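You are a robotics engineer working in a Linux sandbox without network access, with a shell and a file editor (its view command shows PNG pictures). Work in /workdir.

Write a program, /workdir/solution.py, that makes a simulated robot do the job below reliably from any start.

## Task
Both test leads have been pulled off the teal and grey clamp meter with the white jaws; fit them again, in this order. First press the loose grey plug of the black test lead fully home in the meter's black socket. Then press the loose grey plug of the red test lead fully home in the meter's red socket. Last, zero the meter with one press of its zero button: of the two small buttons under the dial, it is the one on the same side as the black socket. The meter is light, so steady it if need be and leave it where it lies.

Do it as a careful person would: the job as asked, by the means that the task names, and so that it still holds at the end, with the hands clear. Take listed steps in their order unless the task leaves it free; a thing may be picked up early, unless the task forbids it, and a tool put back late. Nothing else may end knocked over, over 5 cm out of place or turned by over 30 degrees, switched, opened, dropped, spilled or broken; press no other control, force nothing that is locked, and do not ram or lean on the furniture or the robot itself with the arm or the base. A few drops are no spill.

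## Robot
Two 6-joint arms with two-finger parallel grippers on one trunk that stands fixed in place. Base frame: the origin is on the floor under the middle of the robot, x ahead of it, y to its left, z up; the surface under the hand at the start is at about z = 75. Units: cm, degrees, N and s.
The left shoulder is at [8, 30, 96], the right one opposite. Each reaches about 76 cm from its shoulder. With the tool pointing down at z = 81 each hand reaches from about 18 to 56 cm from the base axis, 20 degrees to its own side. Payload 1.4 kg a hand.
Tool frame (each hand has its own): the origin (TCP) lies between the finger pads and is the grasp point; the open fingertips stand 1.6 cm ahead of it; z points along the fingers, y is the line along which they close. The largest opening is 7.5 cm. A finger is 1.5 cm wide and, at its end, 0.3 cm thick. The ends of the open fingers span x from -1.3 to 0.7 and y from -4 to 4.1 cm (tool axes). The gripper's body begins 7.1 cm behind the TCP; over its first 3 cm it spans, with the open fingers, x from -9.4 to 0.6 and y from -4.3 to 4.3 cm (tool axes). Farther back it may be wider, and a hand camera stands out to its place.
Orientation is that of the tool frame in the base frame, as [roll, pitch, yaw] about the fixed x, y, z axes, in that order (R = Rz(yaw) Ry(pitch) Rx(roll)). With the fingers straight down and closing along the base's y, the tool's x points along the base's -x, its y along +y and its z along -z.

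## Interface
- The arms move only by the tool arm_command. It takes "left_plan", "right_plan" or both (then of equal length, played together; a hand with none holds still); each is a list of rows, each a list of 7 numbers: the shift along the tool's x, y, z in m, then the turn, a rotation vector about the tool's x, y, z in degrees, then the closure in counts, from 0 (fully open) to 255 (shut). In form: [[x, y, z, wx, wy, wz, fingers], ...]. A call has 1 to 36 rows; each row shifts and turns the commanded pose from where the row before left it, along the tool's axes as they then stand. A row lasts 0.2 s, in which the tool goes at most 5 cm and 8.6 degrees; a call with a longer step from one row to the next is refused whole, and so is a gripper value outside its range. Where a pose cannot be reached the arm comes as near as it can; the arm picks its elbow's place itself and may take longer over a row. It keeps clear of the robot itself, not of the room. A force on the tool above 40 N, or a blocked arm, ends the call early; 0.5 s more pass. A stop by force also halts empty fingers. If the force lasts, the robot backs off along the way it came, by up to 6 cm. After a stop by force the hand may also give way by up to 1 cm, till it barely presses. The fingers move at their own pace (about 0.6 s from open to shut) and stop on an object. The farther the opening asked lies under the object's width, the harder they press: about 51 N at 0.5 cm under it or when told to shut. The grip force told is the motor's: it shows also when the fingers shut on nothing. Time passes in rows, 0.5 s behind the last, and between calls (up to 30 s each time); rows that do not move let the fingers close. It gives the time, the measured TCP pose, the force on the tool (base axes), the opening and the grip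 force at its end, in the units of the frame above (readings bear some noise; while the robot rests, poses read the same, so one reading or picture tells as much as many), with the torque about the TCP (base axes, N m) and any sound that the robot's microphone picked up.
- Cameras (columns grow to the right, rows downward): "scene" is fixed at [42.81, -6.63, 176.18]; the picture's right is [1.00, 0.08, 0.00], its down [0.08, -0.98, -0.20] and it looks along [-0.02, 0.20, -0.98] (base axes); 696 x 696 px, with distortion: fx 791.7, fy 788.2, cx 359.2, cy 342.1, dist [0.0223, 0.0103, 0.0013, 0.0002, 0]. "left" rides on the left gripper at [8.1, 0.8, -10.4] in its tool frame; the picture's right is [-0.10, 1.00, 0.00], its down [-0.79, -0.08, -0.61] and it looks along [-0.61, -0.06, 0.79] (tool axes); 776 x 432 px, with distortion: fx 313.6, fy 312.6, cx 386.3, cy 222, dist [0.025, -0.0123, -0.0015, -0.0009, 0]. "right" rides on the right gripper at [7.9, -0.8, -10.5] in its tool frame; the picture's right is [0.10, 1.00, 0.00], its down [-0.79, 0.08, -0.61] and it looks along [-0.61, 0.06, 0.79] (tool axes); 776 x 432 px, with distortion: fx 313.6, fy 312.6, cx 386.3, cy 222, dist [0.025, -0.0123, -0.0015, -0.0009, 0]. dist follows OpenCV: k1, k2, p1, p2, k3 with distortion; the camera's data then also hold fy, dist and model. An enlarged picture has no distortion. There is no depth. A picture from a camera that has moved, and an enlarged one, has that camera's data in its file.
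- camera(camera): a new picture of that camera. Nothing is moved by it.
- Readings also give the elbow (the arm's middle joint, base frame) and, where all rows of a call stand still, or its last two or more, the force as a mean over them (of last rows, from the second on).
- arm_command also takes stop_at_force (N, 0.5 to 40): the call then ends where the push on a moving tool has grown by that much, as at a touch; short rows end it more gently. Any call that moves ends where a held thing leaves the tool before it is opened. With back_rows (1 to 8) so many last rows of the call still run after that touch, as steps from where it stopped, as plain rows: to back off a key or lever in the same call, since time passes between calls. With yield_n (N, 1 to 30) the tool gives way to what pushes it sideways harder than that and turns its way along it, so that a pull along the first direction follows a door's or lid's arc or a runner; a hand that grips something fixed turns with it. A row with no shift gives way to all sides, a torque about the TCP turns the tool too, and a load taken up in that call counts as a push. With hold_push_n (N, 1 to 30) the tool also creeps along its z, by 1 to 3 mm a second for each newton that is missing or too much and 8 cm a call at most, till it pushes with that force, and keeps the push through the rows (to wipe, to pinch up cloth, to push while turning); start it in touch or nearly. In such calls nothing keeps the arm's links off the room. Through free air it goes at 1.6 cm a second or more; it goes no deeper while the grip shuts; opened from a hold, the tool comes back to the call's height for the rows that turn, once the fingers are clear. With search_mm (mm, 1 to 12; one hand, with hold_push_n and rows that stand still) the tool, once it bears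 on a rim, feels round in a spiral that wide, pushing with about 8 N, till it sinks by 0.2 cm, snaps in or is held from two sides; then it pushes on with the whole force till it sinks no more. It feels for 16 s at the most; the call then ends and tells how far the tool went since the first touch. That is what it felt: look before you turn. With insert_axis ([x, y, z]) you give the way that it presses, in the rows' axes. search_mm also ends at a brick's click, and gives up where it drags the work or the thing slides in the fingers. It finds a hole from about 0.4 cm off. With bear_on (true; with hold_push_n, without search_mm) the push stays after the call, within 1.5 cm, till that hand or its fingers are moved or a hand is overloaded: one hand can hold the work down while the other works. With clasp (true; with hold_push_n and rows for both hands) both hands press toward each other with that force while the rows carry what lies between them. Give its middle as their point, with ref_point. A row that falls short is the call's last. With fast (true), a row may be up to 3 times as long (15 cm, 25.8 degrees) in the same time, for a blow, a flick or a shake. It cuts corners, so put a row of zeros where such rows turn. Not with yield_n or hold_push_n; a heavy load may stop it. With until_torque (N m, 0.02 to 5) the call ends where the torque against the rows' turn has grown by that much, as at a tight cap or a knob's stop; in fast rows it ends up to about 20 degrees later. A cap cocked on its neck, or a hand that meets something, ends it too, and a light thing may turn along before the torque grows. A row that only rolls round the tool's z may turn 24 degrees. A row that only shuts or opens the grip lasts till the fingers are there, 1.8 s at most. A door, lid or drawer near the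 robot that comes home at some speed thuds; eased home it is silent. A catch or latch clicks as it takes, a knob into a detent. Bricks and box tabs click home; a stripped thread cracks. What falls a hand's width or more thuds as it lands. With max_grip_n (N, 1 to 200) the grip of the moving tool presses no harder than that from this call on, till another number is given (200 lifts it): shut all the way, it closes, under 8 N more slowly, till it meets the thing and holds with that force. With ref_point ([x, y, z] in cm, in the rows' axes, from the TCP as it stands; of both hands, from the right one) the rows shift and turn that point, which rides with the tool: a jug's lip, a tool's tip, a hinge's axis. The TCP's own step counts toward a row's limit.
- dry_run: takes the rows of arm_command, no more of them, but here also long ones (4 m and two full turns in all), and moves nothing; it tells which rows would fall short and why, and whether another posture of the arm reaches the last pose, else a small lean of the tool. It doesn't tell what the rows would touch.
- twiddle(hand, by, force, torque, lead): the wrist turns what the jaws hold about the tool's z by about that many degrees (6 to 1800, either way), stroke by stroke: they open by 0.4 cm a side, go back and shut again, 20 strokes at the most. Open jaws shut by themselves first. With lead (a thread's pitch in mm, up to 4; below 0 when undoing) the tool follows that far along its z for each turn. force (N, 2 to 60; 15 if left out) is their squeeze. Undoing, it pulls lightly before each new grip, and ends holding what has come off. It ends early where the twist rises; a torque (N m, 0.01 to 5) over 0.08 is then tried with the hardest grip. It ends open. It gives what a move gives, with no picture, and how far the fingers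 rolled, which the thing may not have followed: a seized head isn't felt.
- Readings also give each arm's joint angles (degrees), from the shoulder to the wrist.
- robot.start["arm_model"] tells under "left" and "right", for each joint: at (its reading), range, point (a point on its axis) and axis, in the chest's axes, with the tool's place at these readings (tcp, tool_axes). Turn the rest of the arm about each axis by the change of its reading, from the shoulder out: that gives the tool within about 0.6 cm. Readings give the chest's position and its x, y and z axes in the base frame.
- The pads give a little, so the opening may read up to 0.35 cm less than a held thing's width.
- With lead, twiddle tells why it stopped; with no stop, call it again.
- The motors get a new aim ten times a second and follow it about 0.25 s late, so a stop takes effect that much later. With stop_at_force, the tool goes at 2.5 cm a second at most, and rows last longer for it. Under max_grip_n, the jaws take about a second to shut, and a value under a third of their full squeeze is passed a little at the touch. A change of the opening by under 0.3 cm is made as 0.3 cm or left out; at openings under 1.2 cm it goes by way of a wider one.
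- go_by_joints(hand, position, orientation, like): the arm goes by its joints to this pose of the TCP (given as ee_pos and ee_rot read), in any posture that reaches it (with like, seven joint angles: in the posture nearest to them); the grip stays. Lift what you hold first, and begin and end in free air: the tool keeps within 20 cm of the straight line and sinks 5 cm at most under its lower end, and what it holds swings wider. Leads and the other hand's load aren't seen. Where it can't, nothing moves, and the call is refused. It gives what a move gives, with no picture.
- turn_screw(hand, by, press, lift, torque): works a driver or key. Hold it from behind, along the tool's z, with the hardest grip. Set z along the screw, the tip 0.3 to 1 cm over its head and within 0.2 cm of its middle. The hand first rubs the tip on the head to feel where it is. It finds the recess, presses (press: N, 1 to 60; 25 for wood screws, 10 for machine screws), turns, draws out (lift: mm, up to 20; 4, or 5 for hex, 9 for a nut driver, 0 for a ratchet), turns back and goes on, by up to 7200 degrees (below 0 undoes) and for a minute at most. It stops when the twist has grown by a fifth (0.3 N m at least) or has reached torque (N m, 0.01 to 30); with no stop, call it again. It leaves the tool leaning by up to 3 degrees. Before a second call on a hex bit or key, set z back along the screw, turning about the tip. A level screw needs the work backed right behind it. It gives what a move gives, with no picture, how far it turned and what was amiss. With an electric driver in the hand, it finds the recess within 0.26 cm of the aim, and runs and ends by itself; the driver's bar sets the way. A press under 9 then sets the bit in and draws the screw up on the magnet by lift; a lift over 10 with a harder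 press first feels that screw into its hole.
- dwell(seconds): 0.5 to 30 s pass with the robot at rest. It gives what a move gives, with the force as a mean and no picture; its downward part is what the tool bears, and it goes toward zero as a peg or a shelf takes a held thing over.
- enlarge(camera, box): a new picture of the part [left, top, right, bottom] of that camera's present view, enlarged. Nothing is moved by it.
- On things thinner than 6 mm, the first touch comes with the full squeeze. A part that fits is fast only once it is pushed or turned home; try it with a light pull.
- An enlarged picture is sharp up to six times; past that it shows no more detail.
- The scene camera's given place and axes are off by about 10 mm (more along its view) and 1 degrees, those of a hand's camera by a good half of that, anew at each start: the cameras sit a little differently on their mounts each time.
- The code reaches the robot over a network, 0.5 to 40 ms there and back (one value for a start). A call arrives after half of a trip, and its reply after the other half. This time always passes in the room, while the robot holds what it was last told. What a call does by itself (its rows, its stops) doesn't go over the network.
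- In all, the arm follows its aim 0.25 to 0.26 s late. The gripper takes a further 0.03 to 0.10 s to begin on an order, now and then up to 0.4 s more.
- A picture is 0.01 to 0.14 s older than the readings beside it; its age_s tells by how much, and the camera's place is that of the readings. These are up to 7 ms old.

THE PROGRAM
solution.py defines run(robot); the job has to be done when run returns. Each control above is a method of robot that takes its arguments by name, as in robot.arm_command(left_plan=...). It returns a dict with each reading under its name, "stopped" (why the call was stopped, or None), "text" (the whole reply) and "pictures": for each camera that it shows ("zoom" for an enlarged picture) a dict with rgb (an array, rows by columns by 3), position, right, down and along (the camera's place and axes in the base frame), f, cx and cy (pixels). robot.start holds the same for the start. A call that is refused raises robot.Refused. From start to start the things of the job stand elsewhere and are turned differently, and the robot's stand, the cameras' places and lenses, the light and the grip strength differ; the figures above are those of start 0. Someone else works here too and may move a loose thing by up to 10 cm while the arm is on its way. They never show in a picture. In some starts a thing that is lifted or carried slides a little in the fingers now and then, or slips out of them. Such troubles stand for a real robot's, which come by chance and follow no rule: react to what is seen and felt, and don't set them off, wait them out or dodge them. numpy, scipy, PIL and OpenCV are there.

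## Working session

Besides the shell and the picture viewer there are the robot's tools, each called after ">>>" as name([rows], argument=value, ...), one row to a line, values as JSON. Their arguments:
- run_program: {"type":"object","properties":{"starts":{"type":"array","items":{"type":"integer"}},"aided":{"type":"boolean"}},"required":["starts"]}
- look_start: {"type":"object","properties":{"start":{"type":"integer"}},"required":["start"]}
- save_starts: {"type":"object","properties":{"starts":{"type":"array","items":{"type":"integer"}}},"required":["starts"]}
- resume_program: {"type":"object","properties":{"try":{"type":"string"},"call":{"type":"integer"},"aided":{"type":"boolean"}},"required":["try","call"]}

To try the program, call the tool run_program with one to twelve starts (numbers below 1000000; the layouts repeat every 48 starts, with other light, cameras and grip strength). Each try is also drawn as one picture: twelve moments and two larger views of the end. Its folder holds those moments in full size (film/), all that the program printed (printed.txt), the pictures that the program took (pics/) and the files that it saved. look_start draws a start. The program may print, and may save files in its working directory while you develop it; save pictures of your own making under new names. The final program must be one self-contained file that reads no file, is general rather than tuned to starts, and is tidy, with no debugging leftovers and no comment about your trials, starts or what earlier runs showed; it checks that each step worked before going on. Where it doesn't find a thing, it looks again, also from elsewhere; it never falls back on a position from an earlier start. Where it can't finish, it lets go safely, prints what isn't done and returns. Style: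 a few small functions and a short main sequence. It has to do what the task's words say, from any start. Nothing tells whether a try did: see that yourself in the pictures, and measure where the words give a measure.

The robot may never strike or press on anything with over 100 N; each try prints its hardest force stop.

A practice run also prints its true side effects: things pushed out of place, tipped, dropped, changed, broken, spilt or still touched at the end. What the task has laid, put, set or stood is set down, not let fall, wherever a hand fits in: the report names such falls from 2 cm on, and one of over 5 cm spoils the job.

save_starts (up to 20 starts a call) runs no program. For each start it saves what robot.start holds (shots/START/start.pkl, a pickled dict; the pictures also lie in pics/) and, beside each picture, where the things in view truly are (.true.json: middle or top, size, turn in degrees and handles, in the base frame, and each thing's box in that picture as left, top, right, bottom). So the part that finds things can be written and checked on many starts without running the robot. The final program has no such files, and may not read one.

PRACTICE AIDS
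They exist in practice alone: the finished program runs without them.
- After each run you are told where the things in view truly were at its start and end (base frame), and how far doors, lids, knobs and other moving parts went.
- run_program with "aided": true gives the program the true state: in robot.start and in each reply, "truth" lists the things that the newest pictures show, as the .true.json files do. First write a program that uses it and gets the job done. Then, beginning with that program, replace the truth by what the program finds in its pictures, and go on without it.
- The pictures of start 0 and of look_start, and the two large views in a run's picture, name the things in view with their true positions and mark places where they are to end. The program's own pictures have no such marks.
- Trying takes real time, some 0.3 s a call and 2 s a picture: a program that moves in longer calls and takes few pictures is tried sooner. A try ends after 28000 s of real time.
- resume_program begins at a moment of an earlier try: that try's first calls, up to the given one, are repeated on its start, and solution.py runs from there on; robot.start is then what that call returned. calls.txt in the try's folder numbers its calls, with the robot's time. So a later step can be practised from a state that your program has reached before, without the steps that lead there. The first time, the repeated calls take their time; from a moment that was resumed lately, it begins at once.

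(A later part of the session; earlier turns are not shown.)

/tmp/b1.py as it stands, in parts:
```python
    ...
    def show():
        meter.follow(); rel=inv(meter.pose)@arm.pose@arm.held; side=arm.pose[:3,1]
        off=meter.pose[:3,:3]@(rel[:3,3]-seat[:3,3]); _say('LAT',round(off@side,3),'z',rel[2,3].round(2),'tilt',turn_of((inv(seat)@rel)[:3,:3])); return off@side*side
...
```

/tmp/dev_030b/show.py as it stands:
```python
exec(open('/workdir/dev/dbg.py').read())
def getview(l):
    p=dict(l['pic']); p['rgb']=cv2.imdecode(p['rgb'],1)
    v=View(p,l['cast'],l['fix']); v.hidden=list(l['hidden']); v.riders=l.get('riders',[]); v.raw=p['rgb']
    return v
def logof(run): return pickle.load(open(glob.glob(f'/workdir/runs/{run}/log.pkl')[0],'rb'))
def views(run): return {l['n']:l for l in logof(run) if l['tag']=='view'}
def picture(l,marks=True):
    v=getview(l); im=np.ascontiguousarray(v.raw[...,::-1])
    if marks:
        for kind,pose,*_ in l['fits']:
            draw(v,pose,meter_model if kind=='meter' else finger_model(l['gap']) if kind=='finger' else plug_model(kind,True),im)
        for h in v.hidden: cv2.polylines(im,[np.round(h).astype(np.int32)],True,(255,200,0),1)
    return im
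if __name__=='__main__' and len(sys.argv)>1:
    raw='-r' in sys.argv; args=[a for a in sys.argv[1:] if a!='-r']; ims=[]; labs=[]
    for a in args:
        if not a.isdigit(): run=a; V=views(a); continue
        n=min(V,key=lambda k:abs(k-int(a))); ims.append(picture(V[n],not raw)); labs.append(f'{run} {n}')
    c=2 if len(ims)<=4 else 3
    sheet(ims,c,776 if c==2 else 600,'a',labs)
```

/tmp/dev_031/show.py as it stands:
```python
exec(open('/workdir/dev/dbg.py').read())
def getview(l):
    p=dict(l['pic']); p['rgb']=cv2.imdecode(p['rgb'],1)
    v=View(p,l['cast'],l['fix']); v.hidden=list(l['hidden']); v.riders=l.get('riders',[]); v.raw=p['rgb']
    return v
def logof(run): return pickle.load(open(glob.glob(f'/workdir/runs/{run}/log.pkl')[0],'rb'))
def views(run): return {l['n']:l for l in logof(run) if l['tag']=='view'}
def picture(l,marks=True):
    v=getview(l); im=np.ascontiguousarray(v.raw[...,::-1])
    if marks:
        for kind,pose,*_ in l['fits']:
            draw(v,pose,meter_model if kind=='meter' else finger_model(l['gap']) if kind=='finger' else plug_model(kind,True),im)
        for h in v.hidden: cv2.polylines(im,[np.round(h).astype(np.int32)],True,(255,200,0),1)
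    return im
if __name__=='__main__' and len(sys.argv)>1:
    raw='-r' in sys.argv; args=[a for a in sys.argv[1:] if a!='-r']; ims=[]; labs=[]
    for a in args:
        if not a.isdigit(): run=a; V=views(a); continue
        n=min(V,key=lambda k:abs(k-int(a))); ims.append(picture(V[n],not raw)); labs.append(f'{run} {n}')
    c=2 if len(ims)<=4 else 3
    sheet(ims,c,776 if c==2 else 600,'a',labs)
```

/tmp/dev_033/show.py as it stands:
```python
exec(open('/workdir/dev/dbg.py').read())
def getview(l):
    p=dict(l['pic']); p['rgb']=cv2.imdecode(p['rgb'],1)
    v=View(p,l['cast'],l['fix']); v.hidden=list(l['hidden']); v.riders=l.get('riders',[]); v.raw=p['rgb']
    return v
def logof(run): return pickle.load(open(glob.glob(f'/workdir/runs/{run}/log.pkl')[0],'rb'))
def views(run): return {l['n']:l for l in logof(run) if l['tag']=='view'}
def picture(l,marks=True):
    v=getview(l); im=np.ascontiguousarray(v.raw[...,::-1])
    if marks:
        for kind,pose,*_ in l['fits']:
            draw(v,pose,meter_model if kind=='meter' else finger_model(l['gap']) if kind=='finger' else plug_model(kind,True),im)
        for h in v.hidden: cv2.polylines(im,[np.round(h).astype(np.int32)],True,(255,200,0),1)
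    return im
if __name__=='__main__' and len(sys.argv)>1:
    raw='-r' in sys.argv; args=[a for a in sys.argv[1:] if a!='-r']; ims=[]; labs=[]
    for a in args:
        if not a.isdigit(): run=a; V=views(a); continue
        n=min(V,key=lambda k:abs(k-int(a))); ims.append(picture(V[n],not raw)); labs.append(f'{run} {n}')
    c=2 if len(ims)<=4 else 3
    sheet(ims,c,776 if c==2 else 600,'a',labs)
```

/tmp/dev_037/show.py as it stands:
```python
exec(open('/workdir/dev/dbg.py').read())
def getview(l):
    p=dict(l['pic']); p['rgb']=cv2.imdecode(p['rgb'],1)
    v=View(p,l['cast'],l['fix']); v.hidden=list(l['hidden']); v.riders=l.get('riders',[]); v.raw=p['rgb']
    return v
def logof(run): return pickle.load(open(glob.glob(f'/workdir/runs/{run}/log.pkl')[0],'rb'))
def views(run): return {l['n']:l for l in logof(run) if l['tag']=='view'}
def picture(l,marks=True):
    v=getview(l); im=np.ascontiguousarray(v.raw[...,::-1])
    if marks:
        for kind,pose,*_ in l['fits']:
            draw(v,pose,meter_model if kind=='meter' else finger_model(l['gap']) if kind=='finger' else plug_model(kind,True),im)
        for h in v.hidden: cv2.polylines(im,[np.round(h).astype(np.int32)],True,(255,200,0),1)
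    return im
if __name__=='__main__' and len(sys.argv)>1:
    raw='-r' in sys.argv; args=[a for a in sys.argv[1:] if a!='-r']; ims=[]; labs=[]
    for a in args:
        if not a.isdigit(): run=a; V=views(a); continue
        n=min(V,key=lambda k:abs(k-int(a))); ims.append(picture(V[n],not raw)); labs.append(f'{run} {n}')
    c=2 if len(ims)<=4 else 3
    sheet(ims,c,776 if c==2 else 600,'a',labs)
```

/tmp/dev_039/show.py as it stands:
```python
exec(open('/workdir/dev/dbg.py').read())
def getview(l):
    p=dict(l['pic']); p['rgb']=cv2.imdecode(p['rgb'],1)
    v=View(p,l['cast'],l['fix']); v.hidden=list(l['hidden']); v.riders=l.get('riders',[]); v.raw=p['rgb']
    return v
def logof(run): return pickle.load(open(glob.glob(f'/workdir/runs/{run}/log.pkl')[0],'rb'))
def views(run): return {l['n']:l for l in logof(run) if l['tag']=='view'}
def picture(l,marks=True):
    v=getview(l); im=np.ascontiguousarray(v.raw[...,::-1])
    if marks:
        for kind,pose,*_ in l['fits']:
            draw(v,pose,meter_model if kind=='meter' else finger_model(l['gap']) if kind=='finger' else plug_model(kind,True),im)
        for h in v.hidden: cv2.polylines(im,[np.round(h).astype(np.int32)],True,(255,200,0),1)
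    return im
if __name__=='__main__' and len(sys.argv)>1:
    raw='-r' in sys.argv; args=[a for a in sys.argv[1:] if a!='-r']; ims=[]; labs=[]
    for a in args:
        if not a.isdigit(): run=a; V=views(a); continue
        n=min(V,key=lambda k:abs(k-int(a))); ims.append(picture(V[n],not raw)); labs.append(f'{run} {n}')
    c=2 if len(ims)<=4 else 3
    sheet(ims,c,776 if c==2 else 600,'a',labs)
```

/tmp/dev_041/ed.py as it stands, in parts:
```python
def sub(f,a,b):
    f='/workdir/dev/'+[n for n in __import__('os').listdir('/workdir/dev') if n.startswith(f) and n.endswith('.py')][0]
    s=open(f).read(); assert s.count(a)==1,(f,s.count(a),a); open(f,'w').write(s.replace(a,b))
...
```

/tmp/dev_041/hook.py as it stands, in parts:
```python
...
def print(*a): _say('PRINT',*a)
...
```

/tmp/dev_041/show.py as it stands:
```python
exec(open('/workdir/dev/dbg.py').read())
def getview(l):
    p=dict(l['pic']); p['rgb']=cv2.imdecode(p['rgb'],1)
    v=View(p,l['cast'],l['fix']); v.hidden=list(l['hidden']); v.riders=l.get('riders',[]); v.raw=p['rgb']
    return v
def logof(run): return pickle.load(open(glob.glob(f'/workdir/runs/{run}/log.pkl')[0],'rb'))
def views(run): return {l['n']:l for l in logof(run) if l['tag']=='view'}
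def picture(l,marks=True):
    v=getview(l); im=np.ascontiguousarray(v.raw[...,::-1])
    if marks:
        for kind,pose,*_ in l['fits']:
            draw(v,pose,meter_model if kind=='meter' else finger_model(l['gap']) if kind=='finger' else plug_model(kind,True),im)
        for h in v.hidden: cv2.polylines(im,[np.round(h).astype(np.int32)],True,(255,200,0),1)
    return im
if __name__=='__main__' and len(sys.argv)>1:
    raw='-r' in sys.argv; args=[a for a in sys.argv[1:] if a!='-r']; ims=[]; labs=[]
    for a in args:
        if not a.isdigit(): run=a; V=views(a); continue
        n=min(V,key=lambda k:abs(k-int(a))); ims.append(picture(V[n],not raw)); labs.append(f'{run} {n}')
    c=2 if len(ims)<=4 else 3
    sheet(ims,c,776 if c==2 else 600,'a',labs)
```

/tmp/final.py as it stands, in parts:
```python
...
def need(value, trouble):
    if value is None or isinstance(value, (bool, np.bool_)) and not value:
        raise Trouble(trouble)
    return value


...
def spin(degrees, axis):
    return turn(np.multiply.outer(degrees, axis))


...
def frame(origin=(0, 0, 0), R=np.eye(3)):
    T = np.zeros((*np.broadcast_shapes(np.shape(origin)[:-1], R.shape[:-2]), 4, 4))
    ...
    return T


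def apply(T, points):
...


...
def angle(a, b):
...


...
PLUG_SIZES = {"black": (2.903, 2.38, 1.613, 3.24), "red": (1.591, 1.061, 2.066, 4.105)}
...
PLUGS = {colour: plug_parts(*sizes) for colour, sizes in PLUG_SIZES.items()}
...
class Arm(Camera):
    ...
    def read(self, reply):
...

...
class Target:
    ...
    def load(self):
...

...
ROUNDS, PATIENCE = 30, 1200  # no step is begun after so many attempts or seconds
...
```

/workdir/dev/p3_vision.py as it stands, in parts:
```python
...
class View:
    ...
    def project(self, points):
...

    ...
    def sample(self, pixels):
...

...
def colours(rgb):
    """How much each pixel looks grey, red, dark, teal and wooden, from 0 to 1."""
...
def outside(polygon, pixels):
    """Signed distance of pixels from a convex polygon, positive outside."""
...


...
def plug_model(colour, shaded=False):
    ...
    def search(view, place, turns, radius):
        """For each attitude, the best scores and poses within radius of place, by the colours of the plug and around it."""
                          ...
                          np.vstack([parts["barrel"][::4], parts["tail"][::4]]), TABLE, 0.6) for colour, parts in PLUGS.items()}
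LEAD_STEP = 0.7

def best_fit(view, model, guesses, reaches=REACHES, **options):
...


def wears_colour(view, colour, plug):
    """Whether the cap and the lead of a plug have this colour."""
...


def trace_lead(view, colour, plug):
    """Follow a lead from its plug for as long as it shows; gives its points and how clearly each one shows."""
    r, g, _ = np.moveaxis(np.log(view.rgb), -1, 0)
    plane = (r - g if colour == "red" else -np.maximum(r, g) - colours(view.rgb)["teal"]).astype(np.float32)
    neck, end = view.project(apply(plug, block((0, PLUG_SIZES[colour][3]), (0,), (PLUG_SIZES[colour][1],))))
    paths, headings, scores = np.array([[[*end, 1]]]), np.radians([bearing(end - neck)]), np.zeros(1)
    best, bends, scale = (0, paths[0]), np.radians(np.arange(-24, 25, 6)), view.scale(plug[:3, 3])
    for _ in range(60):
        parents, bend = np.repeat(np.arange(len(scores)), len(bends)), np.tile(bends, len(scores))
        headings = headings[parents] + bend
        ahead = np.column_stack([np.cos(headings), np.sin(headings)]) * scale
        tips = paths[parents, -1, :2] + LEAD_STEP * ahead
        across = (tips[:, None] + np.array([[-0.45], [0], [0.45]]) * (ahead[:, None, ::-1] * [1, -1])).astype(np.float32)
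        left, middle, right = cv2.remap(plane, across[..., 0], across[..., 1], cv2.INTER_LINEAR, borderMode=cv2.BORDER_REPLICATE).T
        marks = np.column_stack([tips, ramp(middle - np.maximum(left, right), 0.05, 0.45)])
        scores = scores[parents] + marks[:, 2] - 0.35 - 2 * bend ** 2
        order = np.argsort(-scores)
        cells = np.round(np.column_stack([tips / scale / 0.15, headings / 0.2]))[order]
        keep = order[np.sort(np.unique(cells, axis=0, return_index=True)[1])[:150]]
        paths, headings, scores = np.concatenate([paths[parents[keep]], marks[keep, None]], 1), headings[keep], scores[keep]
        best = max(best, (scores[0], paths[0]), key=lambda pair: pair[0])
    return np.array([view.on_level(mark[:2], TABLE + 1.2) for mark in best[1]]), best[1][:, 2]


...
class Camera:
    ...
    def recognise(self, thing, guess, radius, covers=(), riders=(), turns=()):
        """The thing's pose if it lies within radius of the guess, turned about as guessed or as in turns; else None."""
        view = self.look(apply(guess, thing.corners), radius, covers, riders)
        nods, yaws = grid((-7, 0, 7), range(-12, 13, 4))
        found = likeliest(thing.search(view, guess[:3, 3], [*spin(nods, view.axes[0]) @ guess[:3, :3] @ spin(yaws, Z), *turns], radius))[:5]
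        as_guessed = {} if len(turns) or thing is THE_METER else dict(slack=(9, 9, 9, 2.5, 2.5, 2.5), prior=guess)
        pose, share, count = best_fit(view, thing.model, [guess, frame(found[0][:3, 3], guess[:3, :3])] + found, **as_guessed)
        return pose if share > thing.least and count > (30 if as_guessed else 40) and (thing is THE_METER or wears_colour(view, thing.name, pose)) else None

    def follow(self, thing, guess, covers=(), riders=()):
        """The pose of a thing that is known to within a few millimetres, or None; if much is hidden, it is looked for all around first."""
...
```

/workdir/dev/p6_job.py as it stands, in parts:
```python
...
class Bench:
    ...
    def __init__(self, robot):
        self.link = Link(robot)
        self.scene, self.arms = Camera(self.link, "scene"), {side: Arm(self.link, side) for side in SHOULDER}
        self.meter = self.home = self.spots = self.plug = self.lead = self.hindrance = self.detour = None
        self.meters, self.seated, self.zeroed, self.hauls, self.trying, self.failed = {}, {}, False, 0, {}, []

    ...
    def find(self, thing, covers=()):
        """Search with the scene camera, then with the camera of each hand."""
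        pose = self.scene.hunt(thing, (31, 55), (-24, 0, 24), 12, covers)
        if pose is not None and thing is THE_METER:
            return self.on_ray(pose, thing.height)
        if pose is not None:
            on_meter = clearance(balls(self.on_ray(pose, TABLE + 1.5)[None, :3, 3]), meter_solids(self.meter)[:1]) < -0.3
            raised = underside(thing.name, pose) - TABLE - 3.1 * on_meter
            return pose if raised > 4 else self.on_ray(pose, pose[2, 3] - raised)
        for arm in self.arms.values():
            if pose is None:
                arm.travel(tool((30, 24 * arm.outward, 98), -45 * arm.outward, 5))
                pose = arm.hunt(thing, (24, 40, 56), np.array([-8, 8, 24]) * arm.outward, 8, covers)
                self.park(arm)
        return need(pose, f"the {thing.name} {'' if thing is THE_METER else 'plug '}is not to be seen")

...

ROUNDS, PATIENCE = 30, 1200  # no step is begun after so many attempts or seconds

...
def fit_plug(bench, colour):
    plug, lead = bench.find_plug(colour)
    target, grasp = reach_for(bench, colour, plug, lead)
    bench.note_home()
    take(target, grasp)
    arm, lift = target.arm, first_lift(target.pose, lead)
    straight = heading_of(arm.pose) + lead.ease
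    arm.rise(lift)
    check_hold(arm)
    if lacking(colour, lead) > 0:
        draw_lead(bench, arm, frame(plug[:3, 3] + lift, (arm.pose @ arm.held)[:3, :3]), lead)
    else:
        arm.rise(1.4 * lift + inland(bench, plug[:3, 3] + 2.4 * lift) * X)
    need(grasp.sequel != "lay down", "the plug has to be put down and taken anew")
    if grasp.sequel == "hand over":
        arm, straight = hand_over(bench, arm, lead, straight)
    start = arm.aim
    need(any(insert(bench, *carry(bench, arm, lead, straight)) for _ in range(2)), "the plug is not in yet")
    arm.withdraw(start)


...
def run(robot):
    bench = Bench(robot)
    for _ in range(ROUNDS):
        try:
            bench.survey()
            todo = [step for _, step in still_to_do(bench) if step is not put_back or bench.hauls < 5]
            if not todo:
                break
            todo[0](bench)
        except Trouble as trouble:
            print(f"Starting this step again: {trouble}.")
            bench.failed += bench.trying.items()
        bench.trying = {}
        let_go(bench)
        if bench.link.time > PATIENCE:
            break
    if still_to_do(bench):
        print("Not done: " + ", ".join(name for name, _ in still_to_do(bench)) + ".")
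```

```bash
cd /workdir; grep -E 'base|nudge|settle|PRESS|CARRY|PRINT|BEGIN|TAKEN|GRASP|move' runs/043_start324/log.txt | awk '$1>=72 && $1<=215' | grep -v -E 'REHEARSE' | cut -c1-130 | head -170
```

```text
 72  93.1  fit left meter [51.59 -4.74 78.38] z[-0.01  0.    1.  ] h90 0.52 167 moved [-0.13  0.11 -0.04] 1
 72  93.1   base [ 0.09 -0.12  0.32]
 73 103.0   move l 33 [50.65 -3.92 80.52] h-97 t47 r2 lag [ 0.07 -0.05  0.08] F [-7.5  2.9 -0.5] gap 0.97 lee15
 73 103.0 PRESS 17
 74 103.0  fit left black [50.67 -4.59 78.63] z[-0.02  0.01  1.  ] h-96 0.36 8 moved [ 0.02 -0.01  0.03] 0
 74 103.0  fit left black [50.67 -4.74 78.26] z[-0.04  0.05  1.  ] h-95 0.38 14 moved [ 0.04  0.24 -0.37] 3
 74 103.0  fit left black [50.7  -4.47 78.32] z[-0.03 -0.03  1.  ] h-104 0.38 24 moved [ 0.11  0.92 -0.32] 8
 75 103.0  fit left meter [51.59 -4.94 78.46] z[-0.03  0.02  1.  ] h90 0.52 124 moved [-0.   -0.2   0.08] 1
 75 103.0  fit left meter [51.59 -4.95 78.45] z[-0.03  0.02  1.  ] h90 0.52 124 moved [-0.   -0.21  0.08] 1
 76 103.0  fit left meter [51.57 -4.89 78.46] z[-0.02  0.01  1.  ] h90 0.53 161 moved [-0.02 -0.15  0.09] 1
 76 103.0   base [ 0.3  -0.07  0.17]
 77 110.3   move l 3 [50.58 -3.97 80.53] h-97 t47 r2 lag [0.14 0.   0.07] F [-0.6 -0.4  0.4] gap 1.78 lee15
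 78 112.1   move l 6 [50.46 -3.88 84.25] h-97 t46 r1 lag [ 0.2  -0.02  1.35] F [ 5.4 -3.2 -2.4] gap 1.78 lee12
 79 113.0   move l 2 [50.53 -3.77 86.5 ] h-97 t46 r1 lag [ 0.1  -0.1   1.38] F [-1.9 -0.2 -2.3] gap 1.78 lee10
 80 114.5   move l 3 [50.56 -3.82 86.78] h-97 t46 r1 lag [ 0.07 -0.05  1.1 ] F [-1.6  0.8 -1.8] gap 7.51 lee10
 81 118.0   move l 15 [43.2  -3.79 88.68] h-9 t28 r16 lag [0.04 0.01 0.74] F [ 4.6 -5.2  0.9] gap 7.51 lee10
 82 122.3   move l 18 [25.09 44.91 93.92] h35 t15 r0 lag [-0.09  0.09  0.08] F [3.6 0.9 2.2] gap 7.51 lee15
 83 123.6   move r 3 [ 24.96 -44.95  93.94] h-35 t15 r0 lag [ 0.04 -0.05  0.06] F [-0.5  0.3 -0.4] gap 7.51 lee15
 84 123.6  fit scene meter [51.48 -4.04 77.89] z[ 0.02 -0.01  1.  ] h90 0.88 379 moved [-0.06 -0.06 -0.21] 1
 91 123.6  fit scene red [32.67 -8.15 75.96] z[-0.04  0.15  0.99] h145 0.91 169 moved [-0.45  0.02  0.96] 10
 94 140.2   move r 13 [32.56 -7.09 82.95] h-35 t36 r-5 lag [ 0.14  0.16 -0.  ] F [-2.  -6.6  0.6] gap 2.59 lee6
 95 140.2  fit right red [ 33.28 -11.3   75.23] z[0.06 0.22 0.97] h147 0.87 111 moved [ 0.56 -2.14  0.17] 8
 95 140.2 GRASP right seat [ 33.28 -11.3   75.23] z[0.06 0.22 0.97] h147 cost 14.5 flip 1 h-34 t34 r-3 right 10
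 95 140.2  settle [ 0.22 -3.41 -3.52] 4.0
 96 147.7   move r 11 [ 33.17 -10.26  79.77] h-34 t35 r-2 lag [-0.22 -0.21 -0.3 ] F [ 0.3 -1.5  0.8] gap 2.89 lee6
 97 147.7  fit right red [ 33.07 -10.82  74.74] z[0.03 0.23 0.97] h147 0.93 124 moved [-0.21  0.48 -0.49] 2
 97 147.7  settle [-0.72  0.16 -0.84] 1.4
 98 150.0   move r 8 [ 32.44 -10.12  79.  ] h-33 t36 r-3 lag [-0.23 -0.17 -0.37] F [-1.7 -1.1  0.2] gap 2.89 lee3
 99 150.0  fit right red [ 33.27 -10.87  74.75] z[0.02 0.24 0.97] h147 0.91 113 moved [ 0.19 -0.05  0.01] 1
 99 150.0  nudge [ 0.32 -0.19 -2.36]
100 152.7   move r 10 [ 32.77 -10.24  76.58] h-34 t36 r-3 lag [-0.28 -0.29 -0.34] F [-0.7  0.3  0.6] gap 2.89 lee5
101 154.0   move r 3 [ 32.79 -10.34  76.5 ] h-34 t36 r-2 lag [-0.3  -0.19 -0.26] F [ 0.   2.1 -0.1] gap 1.0 lee5
101 154.0 TAKEN 1.0
102 155.1   move r 3 [ 33.66 -10.07  79.01] h-34 t36 r-4 lag [0.22 0.18 0.43] F [-0.7  0.6 -3.3] gap 1.0 lee9
103 155.1  fit right red [ 34.19 -10.6   77.24] z[-0.08  0.12  0.99] h144 0.78 50 moved [-0.03 -0.02  0.09] 3
104 157.1   move r 6 [40.3  -9.05 84.18] h-34 t36 r-3 lag [ 0.17  0.07 -0.26] F [-3.4 -2.8  0. ] gap 1.0 lee29
105 157.1  fit right red [40.83 -9.53 82.41] z[-0.09  0.11  0.99] h144 0.90 59 moved [-0.02  0.03  0.  ] 0
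106 162.8   move r 25 [52.91 -9.38 87.22] h93 t29 r1 lag [ 0.21 -0.1  -0.42] F [-8.6 -1.6 -1.2] gap 1.0 lee6
107 162.8  fit right meter [51.23 -5.48 77.61] z[0.1  0.04 0.99] h91 0.91 238 moved [-0.5   1.57 -0.66] 6
108 162.8  fit right red [52.89 -8.83 85.38] z[ 0.02 -0.    1.  ] h-91 0.73 46 moved [0.02 0.07 0.01] 0
108 162.8 CARRY yaw 180 sl4 h93 t29 r1
108 162.8  settle [-0.21  3.36 -5.89] 5.3
109 167.6 PRINT Lifting the plug again: a pose is out of reach.
110 169.2   move r 5 [49.27 -7.35 92.1 ] h95 t32 r4 lag [-0.67 -0.26 -0.41] F [-13.   -3.6  -4. ] gap 0.97 lee4
111 169.2  fit right red [49.03 -6.62 90.29] z[ 0.08 -0.05  1.  ] h-89 0.83 56 moved [-0.1  0.1  0. ] 0
112 170.6   move r 4 [50.79 -7.41 86.73] h89 t27 r5 lag [-0.19 -0.39 -0.68] F [-5.1 -2.5 -0.7] gap 0.97 lee8
113 170.6  fit right meter [51.18 -5.43 77.61] z[0.09 0.05 0.99] h91 0.88 272 moved [-0.05  0.05 -0.  ] 1
114 170.6  fit right red [50.62 -6.8  84.84] z[0.08 0.03 1.  ] h-94 0.89 58 moved [ 0.02  0.   -0.03] 0
114 170.6 CARRY yaw 174 sl4 h89 t27 r5
114 170.6  settle [ 1.95  1.4  -5.35] 2.7
115 177.5   move r 11 [53.16 -6.14 81.45] h88 t30 r4 lag [-0.67 -0.44 -0.81] F [-3.6 -1.2  0.7] gap 0.97 lee6
116 177.5  fit right red [53.02 -5.5  79.62] z[ 0.08 -0.02  1.  ] h-95 0.64 42 moved [-0.   -0.06  0.03] 0
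116 177.5  fit right red [53.02 -5.47 79.61] z[ 0.08 -0.02  1.  ] h-96 0.66 44 moved [ 0.04  0.43 -0.01] 0
117 177.5  fit right meter [51.88 -5.13 77.75] z[0.09 0.05 0.99] h92 0.69 94 moved [0.7  0.3  0.14] 0
117 177.5   base [-0.5   0.25  1.95]
117 177.5  nudge [ 0.25  0.42 -0.05]
118 179.5   move r 2 [53.2  -5.89 81.31] h88 t30 r4 lag [-0.47 -0.28 -0.71] F [-5.8 -3.3  0. ] gap 0.97 lee6
119 179.5  fit right red [53.11 -5.28 79.47] z[ 0.07 -0.02  1.  ] h-96 0.58 37 moved [ 0.05 -0.03 -0.01] 0
119 179.5  fit right red [53.12 -5.21 79.45] z[ 0.06 -0.03  1.  ] h-96 0.59 40 moved [ 0.05  0.47 -0.02] 1
120 179.5  fit right meter [51.96 -5.09 77.74] z[0.09 0.05 0.99] h91 0.72 101 moved [ 0.09  0.05 -0.01] 0
120 179.5   base [-0.31  0.23  1.81]
120 179.5  nudge [ 0.15  0.18 -0.95]
121 182.3   move r 3 [53.56 -5.62 80.36] h88 t30 r4 lag [-0.68 -0.37 -0.73] F [-1.5 -0.7  0.6] gap 0.97 lee6
122 182.3  fit right red [53.44 -5.05 78.53] z[ 0.07 -0.02  1.  ] h-95 0.62 39 moved [-0.05 -0.05  0.  ] 1
122 182.3  fit right red [53.43 -5.06 78.53] z[ 0.08 -0.02  1.  ] h-95 0.64 41 moved [0.02 0.39 0.01] 1
123 182.3  fit right meter [52.05 -5.1  77.75] z[0.07 0.05 1.  ] h92 0.58 76 moved [ 0.09 -0.02  0.01] 1
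123 182.3  fit right meter [52.05 -5.1  77.75] z[0.07 0.05 1.  ] h92 0.59 77 moved [ 0.09 -0.02  0.01] 1
124 182.3  fit right meter [52.04 -5.06 77.71] z[0.09 0.05 0.99] h92 0.65 89 moved [ 0.08  0.03 -0.03] 0
124 182.3   base [-0.07 -0.11  0.94]
124 182.3  nudge [-0.21 -0.08 -1.18]
125 188.0   move r 6 [53.56 -5.56 79.73] h88 t30 r3 lag [-0.91 -0.51 -1.3 ] F [-0.4 -1.2  2. ] gap 0.97 lee8
126 188.0  fit right red [53.46 -4.98 77.9 ] z[ 0.06 -0.02  1.  ] h-95 0.60 36 moved [ 0.01 -0.   -0.  ] 0
126 188.0  fit right red [53.45 -4.97 77.9 ] z[ 0.07 -0.02  1.  ] h-95 0.60 37 moved [0.02 0.41 0.01] 1
127 188.0  fit right meter [51.98 -5.13 77.74] z[0.05 0.06 1.  ] h92 0.67 69 moved [-0.06 -0.07  0.04] 2
127 188.0   base [ 0.09 -0.27  0.24]
128 191.2   move r 4 [53.39 -5.66 79.86] h88 t30 r4 lag [-0.74 -0.41  0.57] F [ 2.4  0.7 -1.9] gap 0.97 lee6
128 191.2  settle [0.01 0.1  1.65] 1.4
129 193.7   move r 10 [53.3  -5.49 82.96] h89 t30 r2 lag [-0.62 -0.45 -0.87] F [-2.1 -1.4 -0.5] gap 0.97 lee6
130 193.7  fit right red [53.22 -4.92 81.16] z[ 0.04 -0.02  1.  ] h-95 0.74 49 moved [-0.    0.01  0.03] 0
131 193.7  fit right meter [51.75 -5.21 77.78] z[0.09 0.06 0.99] h92 0.73 140 moved [-0.23 -0.08  0.04] 2
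131 193.7   base [0.08 0.05 3.5 ]
131 193.7  nudge [-0.07 -0.17 -1.49]
132 195.7   move r 5 [53.28 -5.52 81.89] h89 t30 r2 lag [-0.7  -0.58 -1.32] F [-0.4 -0.5  2.2] gap 0.97 lee8
133 195.7  fit right red [53.22 -4.9  80.06] z[ 0.03 -0.02  1.  ] h-95 0.65 42 moved [ 0.01  0.05 -0.03] 0
133 195.7  fit right red [53.22 -4.88 80.05] z[ 0.03 -0.02  1.  ] h-95 0.65 42 moved [ 0.03  0.42 -0.  ] 0
134 195.7  fit right meter [51.72 -5.13 77.62] z[0.09 0.05 1.  ] h91 0.71 130 moved [-0.03  0.08 -0.16] 1
134 195.7   base [ 0.08 -0.07  2.57]
134 195.7  nudge [-0.11 -0.12 -0.55]
135 197.9   move r 3 [53.25 -5.65 81.41] h89 t29 r2 lag [-0.78 -0.57 -1.4 ] F [-2.1 -1.3  2.1] gap 0.97 lee8
136 197.9  fit right red [53.14 -5.02 79.56] z[ 0.04 -0.02  1.  ] h-95 0.67 47 moved [-0.05  0.02 -0.02] 0
136 197.9  fit right red [53.13 -4.98 79.54] z[ 0.04 -0.02  1.  ] h-95 0.68 48 moved [ 0.03  0.44 -0.01] 0
137 197.9  fit right meter [51.75 -5.27 77.69] z[0.09 0.06 0.99] h92 0.68 107 moved [ 0.04 -0.14  0.06] 1
137 197.9   base [0.11 0.   2.  ]
137 197.9  nudge [-0.08 -0.18 -1.13]
138 200.9   move r 4 [53.13 -5.82 80.03] h89 t29 r2 lag [-0.76 -0.57 -1.17] F [-8.3 -2.4  0. ] gap 0.97 lee10
139 200.9  fit right red [53.05 -5.29 78.19] z[ 0.04 -0.01  1.  ] h-95 0.66 43 moved [ 0.04 -0.09  0.02] 0
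139 200.9  fit right red [53.04 -5.26 78.19] z[ 0.04 -0.01  1.  ] h-95 0.65 42 moved [ 0.02  0.43 -0.01] 0
140 200.9  fit right meter [51.85 -5.14 77.59] z[0.09 0.05 0.99] h92 0.54 58 moved [ 0.1   0.13 -0.09] 0
140 200.9  fit right meter [51.85 -5.14 77.59] z[0.09 0.05 0.99] h92 0.55 59 moved [ 0.1   0.13 -0.09] 0
141 200.9  fit right meter [51.83 -5.08 77.55] z[0.09 0.05 0.99] h91 0.66 79 moved [ 0.08  0.19 -0.13] 1
141 200.9   base [-0.26  0.05  0.73]
141 200.9  nudge [ 0.05  0.25 -0.02]
142 206.7   move r 2 [53.02 -5.75 79.79] h88 t29 r2 lag [-0.6  -0.39 -0.95] F [5.4 0.2 3. ] gap 0.97 lee10
143 206.7  fit right red [52.93 -5.25 77.95] z[0.04 0.   1.  ] h-95 0.58 34 moved [-0.01 -0.03  0.  ] 0
143 206.7  fit right red [53.03 -5.31 78.2 ] z[ 0.05 -0.04  1.  ] h-96 0.52 29 moved [0.13 0.34 0.24] 3
144 206.7  fit right meter [51.69 -5.18 77.69] z[0.04 0.06 1.  ] h92 0.62 65 moved [-0.14 -0.1   0.14] 3
144 206.7   base [-0.12 -0.02  0.31]
144 206.7  settle [0.05 0.21 1.68] 0.9
145 211.4   move r 10 [53.22 -5.37 81.51] h89 t30 r1 lag [-0.72 -0.55 -1.  ] F [-6.9 -2.5  1. ] gap 0.97 lee9
146 211.4  fit right red [53.15 -4.73 79.67] z[ 0.02 -0.02  1.  ] h-94 0.70 47 moved [-0.01  0.12 -0.01] 1
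147 211.4  fit right meter [51.63 -5.31 77.72] z[0.09 0.06 0.99] h91 0.68 113 moved [-0.06 -0.13  0.03] 3
147 211.4   base [ 0.43 -0.13  2.12]
147 211.4  nudge [-0.22 -0.51 -1.22]
148 213.1   move r 4 [52.97 -5.82 80.44] h88 t28 r1 lag [-0.7  -0.58 -1.16] F [-0.5 -0.7  1.4] gap 0.97 lee10
149 213.1  fit right red [52.91 -5.3  78.63] z[0.02 0.01 1.  ] h-95 0.59 37 moved [ 0.01 -0.08  0.04] 0
149 213.1  fit right red [52.89 -5.27 78.63] z[ 0.04 -0.    1.  ] h-95 0.56 35 moved [ 0.02  0.43 -0.01] 1
150 213.1  fit right meter [51.64 -5.21 77.61] z[0.09 0.05 0.99] h91 0.58 72 moved [ 0.    0.1  -0.11] 0
150 213.1  fit right meter [51.64 -5.21 77.61] z[0.09 0.05 0.99] h91 0.58 72 moved [ 0.    0.1  -0.11] 0
151 213.1  fit right meter [51.59 -5.09 77.53] z[0.09 0.05 0.99] h91 0.66 89 moved [-0.04  0.22 -0.19] 1
151 213.1   base [-0.27  0.    1.2 ]
151 213.1  nudge [-0.03  0.24 -0.37]
152 219.3   move r 2 [52.96 -5.71 80.01] h89 t28 r1 lag [-0.72 -0.44 -1.11] F [-1.3 -1.1  1.4] gap 0.97 lee10
153 219.3  fit right red [52.92 -5.21 78.17] z[0.03 0.02 1.  ] h-94 0.57 33 moved [ 0.03 -0.01 -0.03] 1
153 219.3  fit right red [52.9  -5.13 78.15] z[0.04 0.01 1.  ] h-95 0.61 38 moved [ 0.01  0.47 -0.02] 1
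154 219.3  fit right meter [51.67 -5.17 77.57] z[0.09 0.05 0.99] h91 0.53 59 moved [ 0.08 -0.08  0.04] 1
154 219.3  fit right meter [51.67 -5.17 77.57] z[0.09 0.05 0.99] h91 0.53 59 moved [ 0.08 -0.07  0.04] 1
155 219.3  fit right meter [51.63 -5.08 77.51] z[0.08 0.05 1.  ] h91 0.63 79 moved [ 0.03  0.02 -0.02] 0
155 219.3   base [-0.1  -0.01  0.74]
155 219.3  nudge [-0.07  0.03 -1.05]
156 225.9   move r 5 [53.16 -5.54 79.34] h89 t29 r1 lag [-1.   -0.59 -1.5 ] F [ 0.4 -0.1  3. ] gap 0.97 lee11
157 225.9  fit right red [53.11 -5.06 77.53] z[0.03 0.   1.  ] h-95 0.69 44 moved [-0.   -0.1   0.05] 0
157 225.9  fit right red [53.11 -5.08 77.54] z[0.03 0.01 1.  ] h-95 0.69 43 moved [0.03 0.37 0.01] 0
158 225.9  fit right meter [51.71 -5.2  77.65] z[0.05 0.06 1.  ] h92 0.62 62 moved [ 0.08 -0.13  0.14] 2
158 225.9   base [ 0.11 -0.2  -0.04]
159 228.4   move r 4 [52.8  -5.69 79.39] h89 t28 r2 lag [-0.64 -0.44  0.45] F [-1.4 -0.4 -2.2] gap 0.97 lee10
159 228.4  settle [0.29 0.26 1.95] 1.4
160 230.9   move r 10 [53.09 -5.49 82.76] h89 t30 r1 lag [-0.62 -0.38 -0.98] F [-1.4 -0.9  1.3] gap 0.97 lee9
161 230.9  fit right red [53.01 -4.87 80.92] z[ 0.03 -0.02  1.  ] h-95 0.79 55 moved [-0.03  0.1  -0.05] 0
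162 230.9  fit right meter [51.46 -5.38 77.66] z[0.09 0.06 0.99] h91 0.72 143 moved [-0.25 -0.18  0.01] 2
162 230.9   base [ 0.31 -0.05  3.4 ]
162 230.9  nudge [-0.17 -0.29 -1.42]
163 232.8   move r 4 [53.03 -5.67 81.41] h88 t29 r1 lag [-0.76 -0.49 -1.07] F [ 0.8 -1.   1.1] gap 0.97 lee11
164 232.8  fit right red [52.99 -5.05 79.6 ] z[ 0.03 -0.01  1.  ] h-95 0.66 43 moved [0.02 0.03 0.04] 0
164 232.8  fit right red [52.99 -5.05 79.6 ] z[ 0.03 -0.01  1.  ] h-95 0.66 44 moved [0.03 0.4  0.  ] 0
165 232.8  fit right meter [51.51 -5.35 77.66] z[0.09 0.06 0.99] h91 0.71 107 moved [ 0.05  0.04 -0.  ] 0
165 232.8   base [ 0.16 -0.09  2.07]
165 232.8  nudge [-0.19 -0.13 -1.25]
166 235.6   move r 4 [52.85 -5.75 80.15] h88 t29 r1 lag [-0.79 -0.54 -1.09] F [-5.9 -2.   1.8] gap 0.97 lee12
167 235.6  fit right red [52.82 -5.2  78.31] z[ 0.03 -0.    1.  ] h-95 0.62 42 moved [ 0.02 -0.07 -0.03] 0
167 235.6  fit right red [52.8  -5.25 78.32] z[0.04 0.   1.  ] h-95 0.60 39 moved [0.01 0.35 0.01] 1
168 235.6  fit right meter [51.62 -5.23 77.53] z[0.09 0.05 0.99] h91 0.57 67 moved [ 0.11  0.12 -0.13] 0
168 235.6  fit right meter [51.62 -5.23 77.53] z[0.09 0.05 0.99] h91 0.57 67 moved [ 0.11  0.12 -0.13] 0
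169 235.6  fit right meter [51.61 -5.21 77.52] z[0.09 0.05 0.99] h91 0.66 84 moved [ 0.1   0.13 -0.15] 1
169 235.6   base [-0.05  0.07  0.89]
169 235.6  nudge [ 0.07  0.14 -0.11]
170 242.2   move r 2 [52.83 -5.74 80.  ] h88 t29 r1 lag [-0.71 -0.42 -1.04] F [-1.8 -1.5  1.5] gap 0.97 lee12
171 242.2  fit right red [52.8  -5.2  78.19] z[ 0.03 -0.    1.  ] h-95 0.59 34 moved [ 0.   -0.01  0.03] 0
171 242.2  fit right red [52.79 -5.25 78.2 ] z[0.03 0.   1.  ] h-95 0.61 35 moved [0.03 0.35 0.02] 0
172 242.2  fit right meter [51.63 -5.21 77.54] z[0.09 0.05 0.99] h91 0.56 61 moved [0.02 0.01 0.03] 0
172 242.2  fit right meter [51.63 -5.21 77.54] z[0.09 0.05 0.99] h91 0.55 61 moved [0.02 0.01 0.03] 0
173 242.2  fit right meter [51.61 -5.07 77.48] z[0.11 0.05 0.99] h91 0.61 72 moved [ 0.    0.14 -0.03] 1
173 242.2   base [-0.17  0.1   0.82]
173 242.2  nudge [ 0.1   0.27 -0.05]
174 247.7   move r 2 [52.99 -5.54 79.82] h88 t29 r1 lag [-0.77 -0.35 -0.91] F [-1.2 -1.4  0.9] gap 0.97 lee12
175 247.7  fit right red [52.96 -4.99 78.02] z[ 0.02 -0.01  1.  ] h-95 0.54 33 moved [-0.01  0.01  0.01] 0
175 247.7  fit right red [52.97 -4.99 78.02] z[ 0.01 -0.01  1.  ] h-95 0.57 35 moved [0.04 0.39 0.01] 1
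176 247.7  fit right meter [51.65 -5.16 77.55] z[0.09 0.05 0.99] h91 0.60 72 moved [ 0.03 -0.09  0.07] 1
176 247.7   base [ 0.13 -0.06  0.59]
176 247.7  nudge [-0.12 -0.08 -0.93]
177 250.5   move r 5 [52.93 -5.46 79.29] h88 t29 r0 lag [-0.84 -0.51 -1.32] F [3.3 0.4 2.3] gap 0.97 lee14
```

```bash
cd /workdir; cat > dev/landings.py <<'E'
import re,glob,numpy as np
rows=[]; 
for f in sorted(glob.glob('/workdir/runs/039_*/log.txt')+glob.glob('/workdir/runs/04[0-3]_*/log.txt')):
    if '043_start330' in f: continue
    L=open(f).read().split('\n'); base=None; cur=None; col=None; tl=''
    for i,l in enumerate(L):
        if 'PLUG' in l: col=l.split()[3]
        if 'GRASP' in l: flip=re.search(r'flip (\d)',l).group(1)+l.split()[4][0]
        m=re.search(r'base \[(.*)\]',l)
        if m: base=np.array(m.group(1).split(),float)
        if 'PRESS 17' in l:
            # outcome
            snap=any('snap' in x and 'HEARD' in x for x in L[max(0,i-3):i+1]); n=1
            for x in L[i+1:]:
                if snap: break
                if 'PRESS 17' in x or 'INSERT' in x or 'settle' in x: break
                if 'HEARD' in x and 'snap' in x: snap=True; n+=1
                elif 'PRESS' in x: n+=1
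            rows.append((f.split('/')[-2],int(l.split()[0]),col,flip,base,snap,n))
r=np.array([np.hypot(*x[4][:2]) for x in rows]); s=np.array([x[5] for x in rows]); z=np.array([x[4][2] for x in rows])
for a,b in ((0,.05),(.05,.1),(.1,.15),(.15,.2),(.2,.25),(.25,.5)):
    k=(r>=a)&(r<b); print(a,b,k.sum(),s[k].mean() if k.any() else '')
for a,b in ((-1,0),(0,.1),(.1,.2),(.2,.3),(.3,.4),(.4,.6),(.6,3)):
    k=(z>=a)&(z<b); print('z',a,b,k.sum(),s[k].mean() if k.any() else '')
for x in rows:
    if not x[5]: print(x)
E
python3 dev/landings.py; python3 dev/show.py -r 041_start303 341 041_start307 107 043_start329 98 043_start330 376
```

```text
0 0.05 20 1.0
0.05 0.1 33 0.9393939393939394
0.1 0.15 26 0.8461538461538461
0.15 0.2 26 0.8846153846153846
0.2 0.25 16 0.4375
0.25 0.5 12 0.6666666666666666
z -1 0 3 0.6666666666666666
z 0 0.1 6 0.16666666666666666
z 0.1 0.2 12 0.25
z 0.2 0.3 30 0.9
z 0.3 0.4 59 0.9661016949152542
z 0.4 0.6 25 0.88
z 0.6 3 0 
('039_start243', 67, 'black', '1s', array([0.24, 0.2 , 0.18]), False, 1)
('039_start255', 293, 'red', '0h', array([0.18, 0.04, 0.14]), False, 2)
('039_start267', 55, 'black', '1s', array([-0.25, -0.01,  0.36]), False, 1)
('039_start274', 49, 'black', '1s', array([-0.08,  0.04,  0.19]), False, 2)
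('039_start274', 73, 'black', '1s', array([-0.08,  0.08,  0.22]), False, 1)
('039_start274', 131, 'black', '1s', array([ 0.62, -0.15,  0.23]), False, 2)
('039_start279', 107, 'red', '0s', array([-0.12, -0.02,  0.15]), False, 3)
('039_start280', 141, 'red', '0s', array([-0.04, -0.12,  0.38]), False, 1)
('039_start280', 166, 'red', '0s', array([0.2 , 0.09, 0.1 ]), False, 1)
('039_start285', 102, 'black', '0h', array([ 0.09, -0.19,  0.08]), False, 2)
('039_start285', 133, 'black', '0h', array([ 0.13, -0.24,  0.06]), False, 1)
('040_start288', 134, 'red', '1s', array([ 0.14, -0.15,  0.1 ]), False, 1)
('040_start288', 156, 'red', '1s', array([0.17, 0.01, 0.09]), False, 2)
('040_start288', 194, 'red', '1s', array([-0.21,  0.01,  0.5 ]), False, 1)
('040_start288', 225, 'red', '1s', array([ 0.04, -0.24,  0.18]), False, 1)
('040_start288', 297, 'red', '1s', array([0.16, 0.17, 0.1 ]), False, 2)
('040_start295', 130, 'red', '1h', array([-0.13,  0.02,  0.1 ]), False, 1)
('040_start296', 111, 'red', '1s', array([0.08, 0.04, 0.07]), False, 1)
('042_start315', 55, 'black', '1s', array([-0.19,  0.06,  0.43]), False, 1)
('042_start317', 113, 'red', '1s', array([0.23, 0.06, 0.28]), False, 1)
('043_start324', 180, 'red', '1s', array([ 0.23, -0.09, -0.02]), False, 1)
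('043_start327', 96, 'red', '0s', array([-0.06, -0.23,  0.42]), False, 1)
('043_start333', 104, 'black', '0h', array([ 0.12, -0.23,  0.05]), False, 1)
```

View /workdir/viz/a.png

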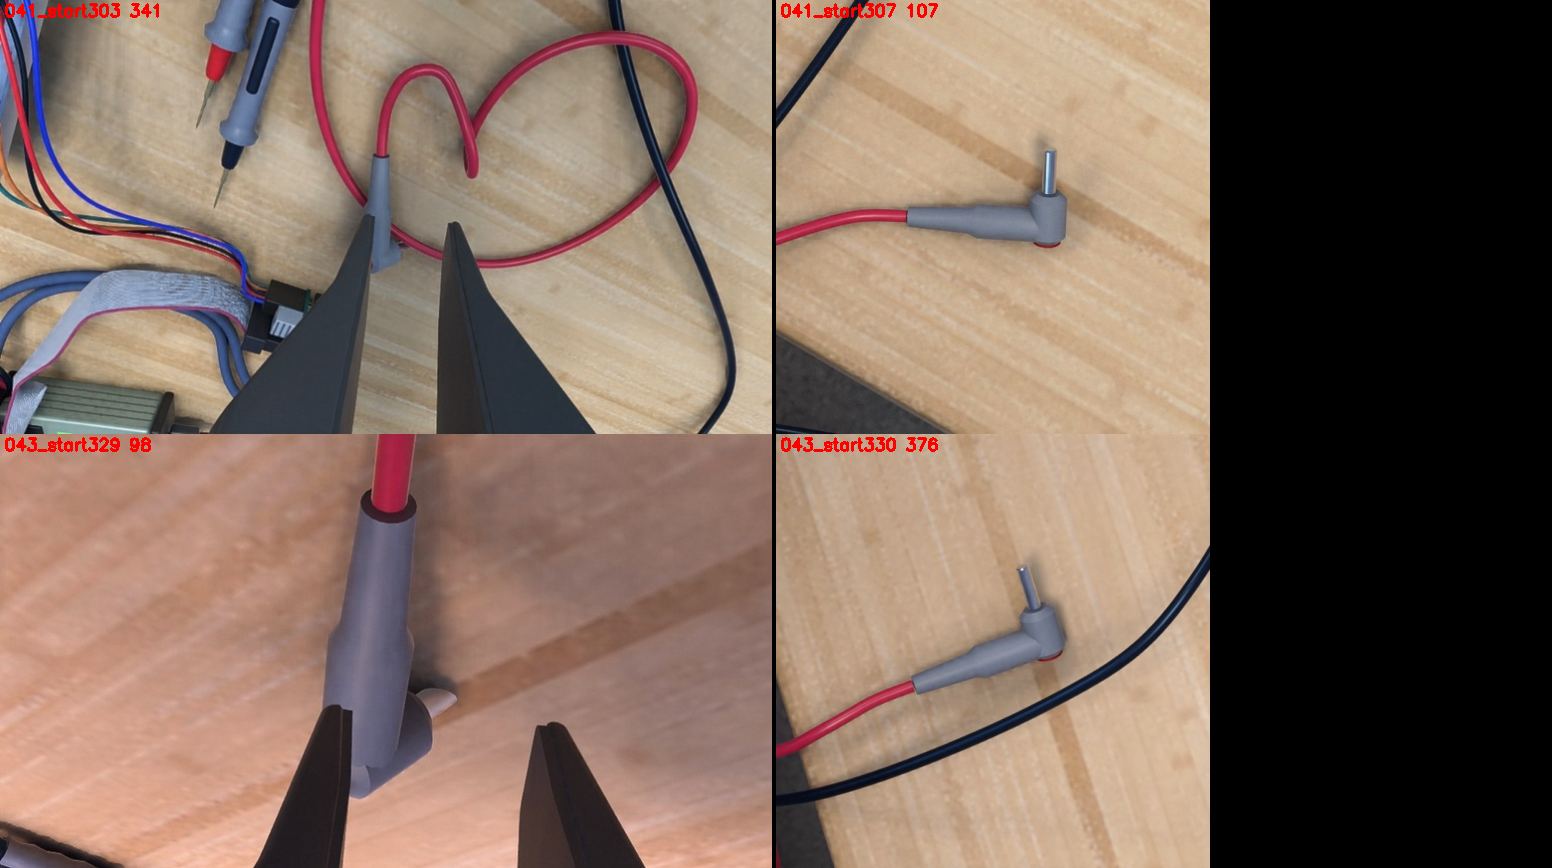

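```bash
cd /workdir; cp -r dev /tmp/dev_043 2>/dev/null; cat dev/ed.py; cat > /tmp/e1.py <<'E'
exec(open('/workdir/dev/ed.py').read())
sub('p3_','''def trace_lead(''','''def lacks_cap(view, plug):
    """Whether there is only grey where the red cap should show: on its back, the short red plug has much the same outline as upright."""
    cap = apply(plug, 0.5 * (PLUGS["red"]["cap"] + PLUGS["red"]["cap"].mean(0)))
    pixels = view.project(cap)
    shown, hidden = colours(view.sample(pixels[None])), any(outside(cover, pixels).min() < 0 for cover in view.hidden)
    return angle(plug[:3, 2], view.position - cap.mean(0)) < 60 and not hidden and shown["red"].max() < 0.3 and shown["grey"].mean() > 0.7


def trace_lead(''')
sub('p3_','''LEAD_STEP = 0.7''','''FLIPS = frame(PLUG_SIZES["red"][1] * Z, spin(np.arange(120, 241, 30), X)) @ frame(-PLUG_SIZES["red"][1] * Z)
LEAD_STEP = 0.7''')
sub('p3_','''**as_guessed)
        return pose if''','''**as_guessed)
        if thing.name == "red" and share > thing.least and lacks_cap(view, pose):
            pose, share, count = best_fit(view, thing.model, pose @ FLIPS)
        return pose if''')
sub('p6_','''for _ in range(2)), "the plug is not in yet")''','''for _ in range(3)), "the plug is not in yet")''')
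sub('p6_','''        self.meters, self.seated, self.zeroed, self.hauls, self.trying, self.failed = {}, {}, False, 0, {}, []''','''        self.meters, self.seated, self.zeroed, self.hauls, self.vain_searches, self.trying, self.failed = {}, {}, False, 0, 0, {}, []''')
sub('p6_','''        return need(pose, f"the {thing.name}''','''        self.vain_searches += pose is None
        return need(pose, f"the {thing.name}''')
sub('p6_','''        if bench.link.time > PATIENCE:''','''        if bench.link.time > PATIENCE or bench.vain_searches == SEARCHES:''')
sub('p6_','''ROUNDS, PATIENCE = 30, 1200  # no step is begun after so many attempts or seconds''','''ROUNDS, PATIENCE, SEARCHES = 30, 1200, 2  # no step is begun after so many attempts, seconds or vain searches''')
E
python3 /tmp/e1.py
cat > dev/flipcheck.py <<'E'
exec(open('/workdir/dev/show.py').read().split("if __name__")[0])
ims=[];labs=[]
for d in sorted(glob.glob('/workdir/runs/039_*/log.pkl')+glob.glob('/workdir/runs/04[0-3]_*/log.pkl')):
    run=d.split('/')[-2]
    for l in pickle.load(open(d,'rb')):
        if l['tag']!='view' or not l['fits']: continue
        kind,pose,share,count,_=l['fits'][-1]
        if kind!='red' or share<0.6 or count<30: continue
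        v=getview(l)
        if lacks_cap(v,pose):
            p,s,c=best_fit(v,plug_model('red'),pose@FLIPS)
            print(run,l['n'],l['cam'],l['gap'],'%.2f %.0f'%(share,count),pose[:3,2],'->','%.2f %.0f'%(s,c),p[:3,2],p[:3,3],lacks_cap(v,p),wears_colour(v,'red',p))
E
python3 dev/flipcheck.py
```

```text
def sub(f,a,b):
    f='/workdir/dev/'+[n for n in __import__('os').listdir('/workdir/dev') if n.startswith(f) and n.endswith('.py')][0]
    s=open(f).read(); assert s.count(a)==1,(f,s.count(a),a); open(f,'w').write(s.replace(a,b))
def cut(f,a,b,new=''):
    f='/workdir/dev/'+[n for n in __import__('os').listdir('/workdir/dev') if n.startswith(f) and n.endswith('.py')][0]
    s=open(f).read(); i=s.index(a); j=s.index(b,i) if b else len(s); open(f,'w').write(s[:i]+new+s[j:]); return s[i:j]
043_start330 134 scene None 0.76 143 [-0.2  -0.18  0.96] -> 0.91 130 [-0.07 -0.   -1.  ] [34.49 -6.92 80.  ] False True
043_start330 138 right 2.79 0.68 92 [-0.04 -0.06  1.  ] -> 0.87 105 [-0.13  0.02 -0.99] [35.71 -4.77 76.67] False True
043_start330 277 scene None 0.77 145 [-0.26 -0.49  0.83] -> 0.94 137 [-0.19 -0.36 -0.91] [31.96 -8.59 79.26] False True
043_start330 281 left 1.89 0.69 95 [-0.05  0.41  0.91] -> 0.87 78 [-0.16 -0.3  -0.94] [33.25 -7.07 76.97] False True
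043_start330 286 right 2.89 0.61 109 [0.11 0.33 0.94] -> 0.76 100 [-0.23 -0.33 -0.91] [32.94 -7.33 77.08] False True
043_start330 297 scene None 0.77 146 [-0.26 -0.49  0.83] -> 0.94 137 [-0.19 -0.36 -0.91] [31.96 -8.59 79.31] False True
043_start330 301 left 1.95 0.61 104 [-0.49  0.65  0.58] -> 0.87 91 [-0.14 -0.3  -0.94] [33.29 -7.1  77.02] False True
043_start330 304 right 3.31 0.73 102 [ 0.08 -0.28  0.96] -> 0.86 80 [-0.16 -0.35 -0.92] [33.27 -6.86 77.24] False True
043_start330 308 right 2.61 0.66 63 [ 0.02 -0.26  0.96] -> 0.86 87 [-0.14 -0.31 -0.94] [33.3  -6.82 76.89] False True
043_start330 311 right 2.91 0.71 85 [ 0.05 -0.2   0.98] -> 0.91 111 [-0.22 -0.3  -0.93] [33.2  -6.62 76.81] False True
043_start330 314 right 2.91 0.67 73 [ 0.02 -0.19  0.98] -> 0.85 104 [-0.2  -0.3  -0.93] [33.14 -6.58 76.86] False True
```

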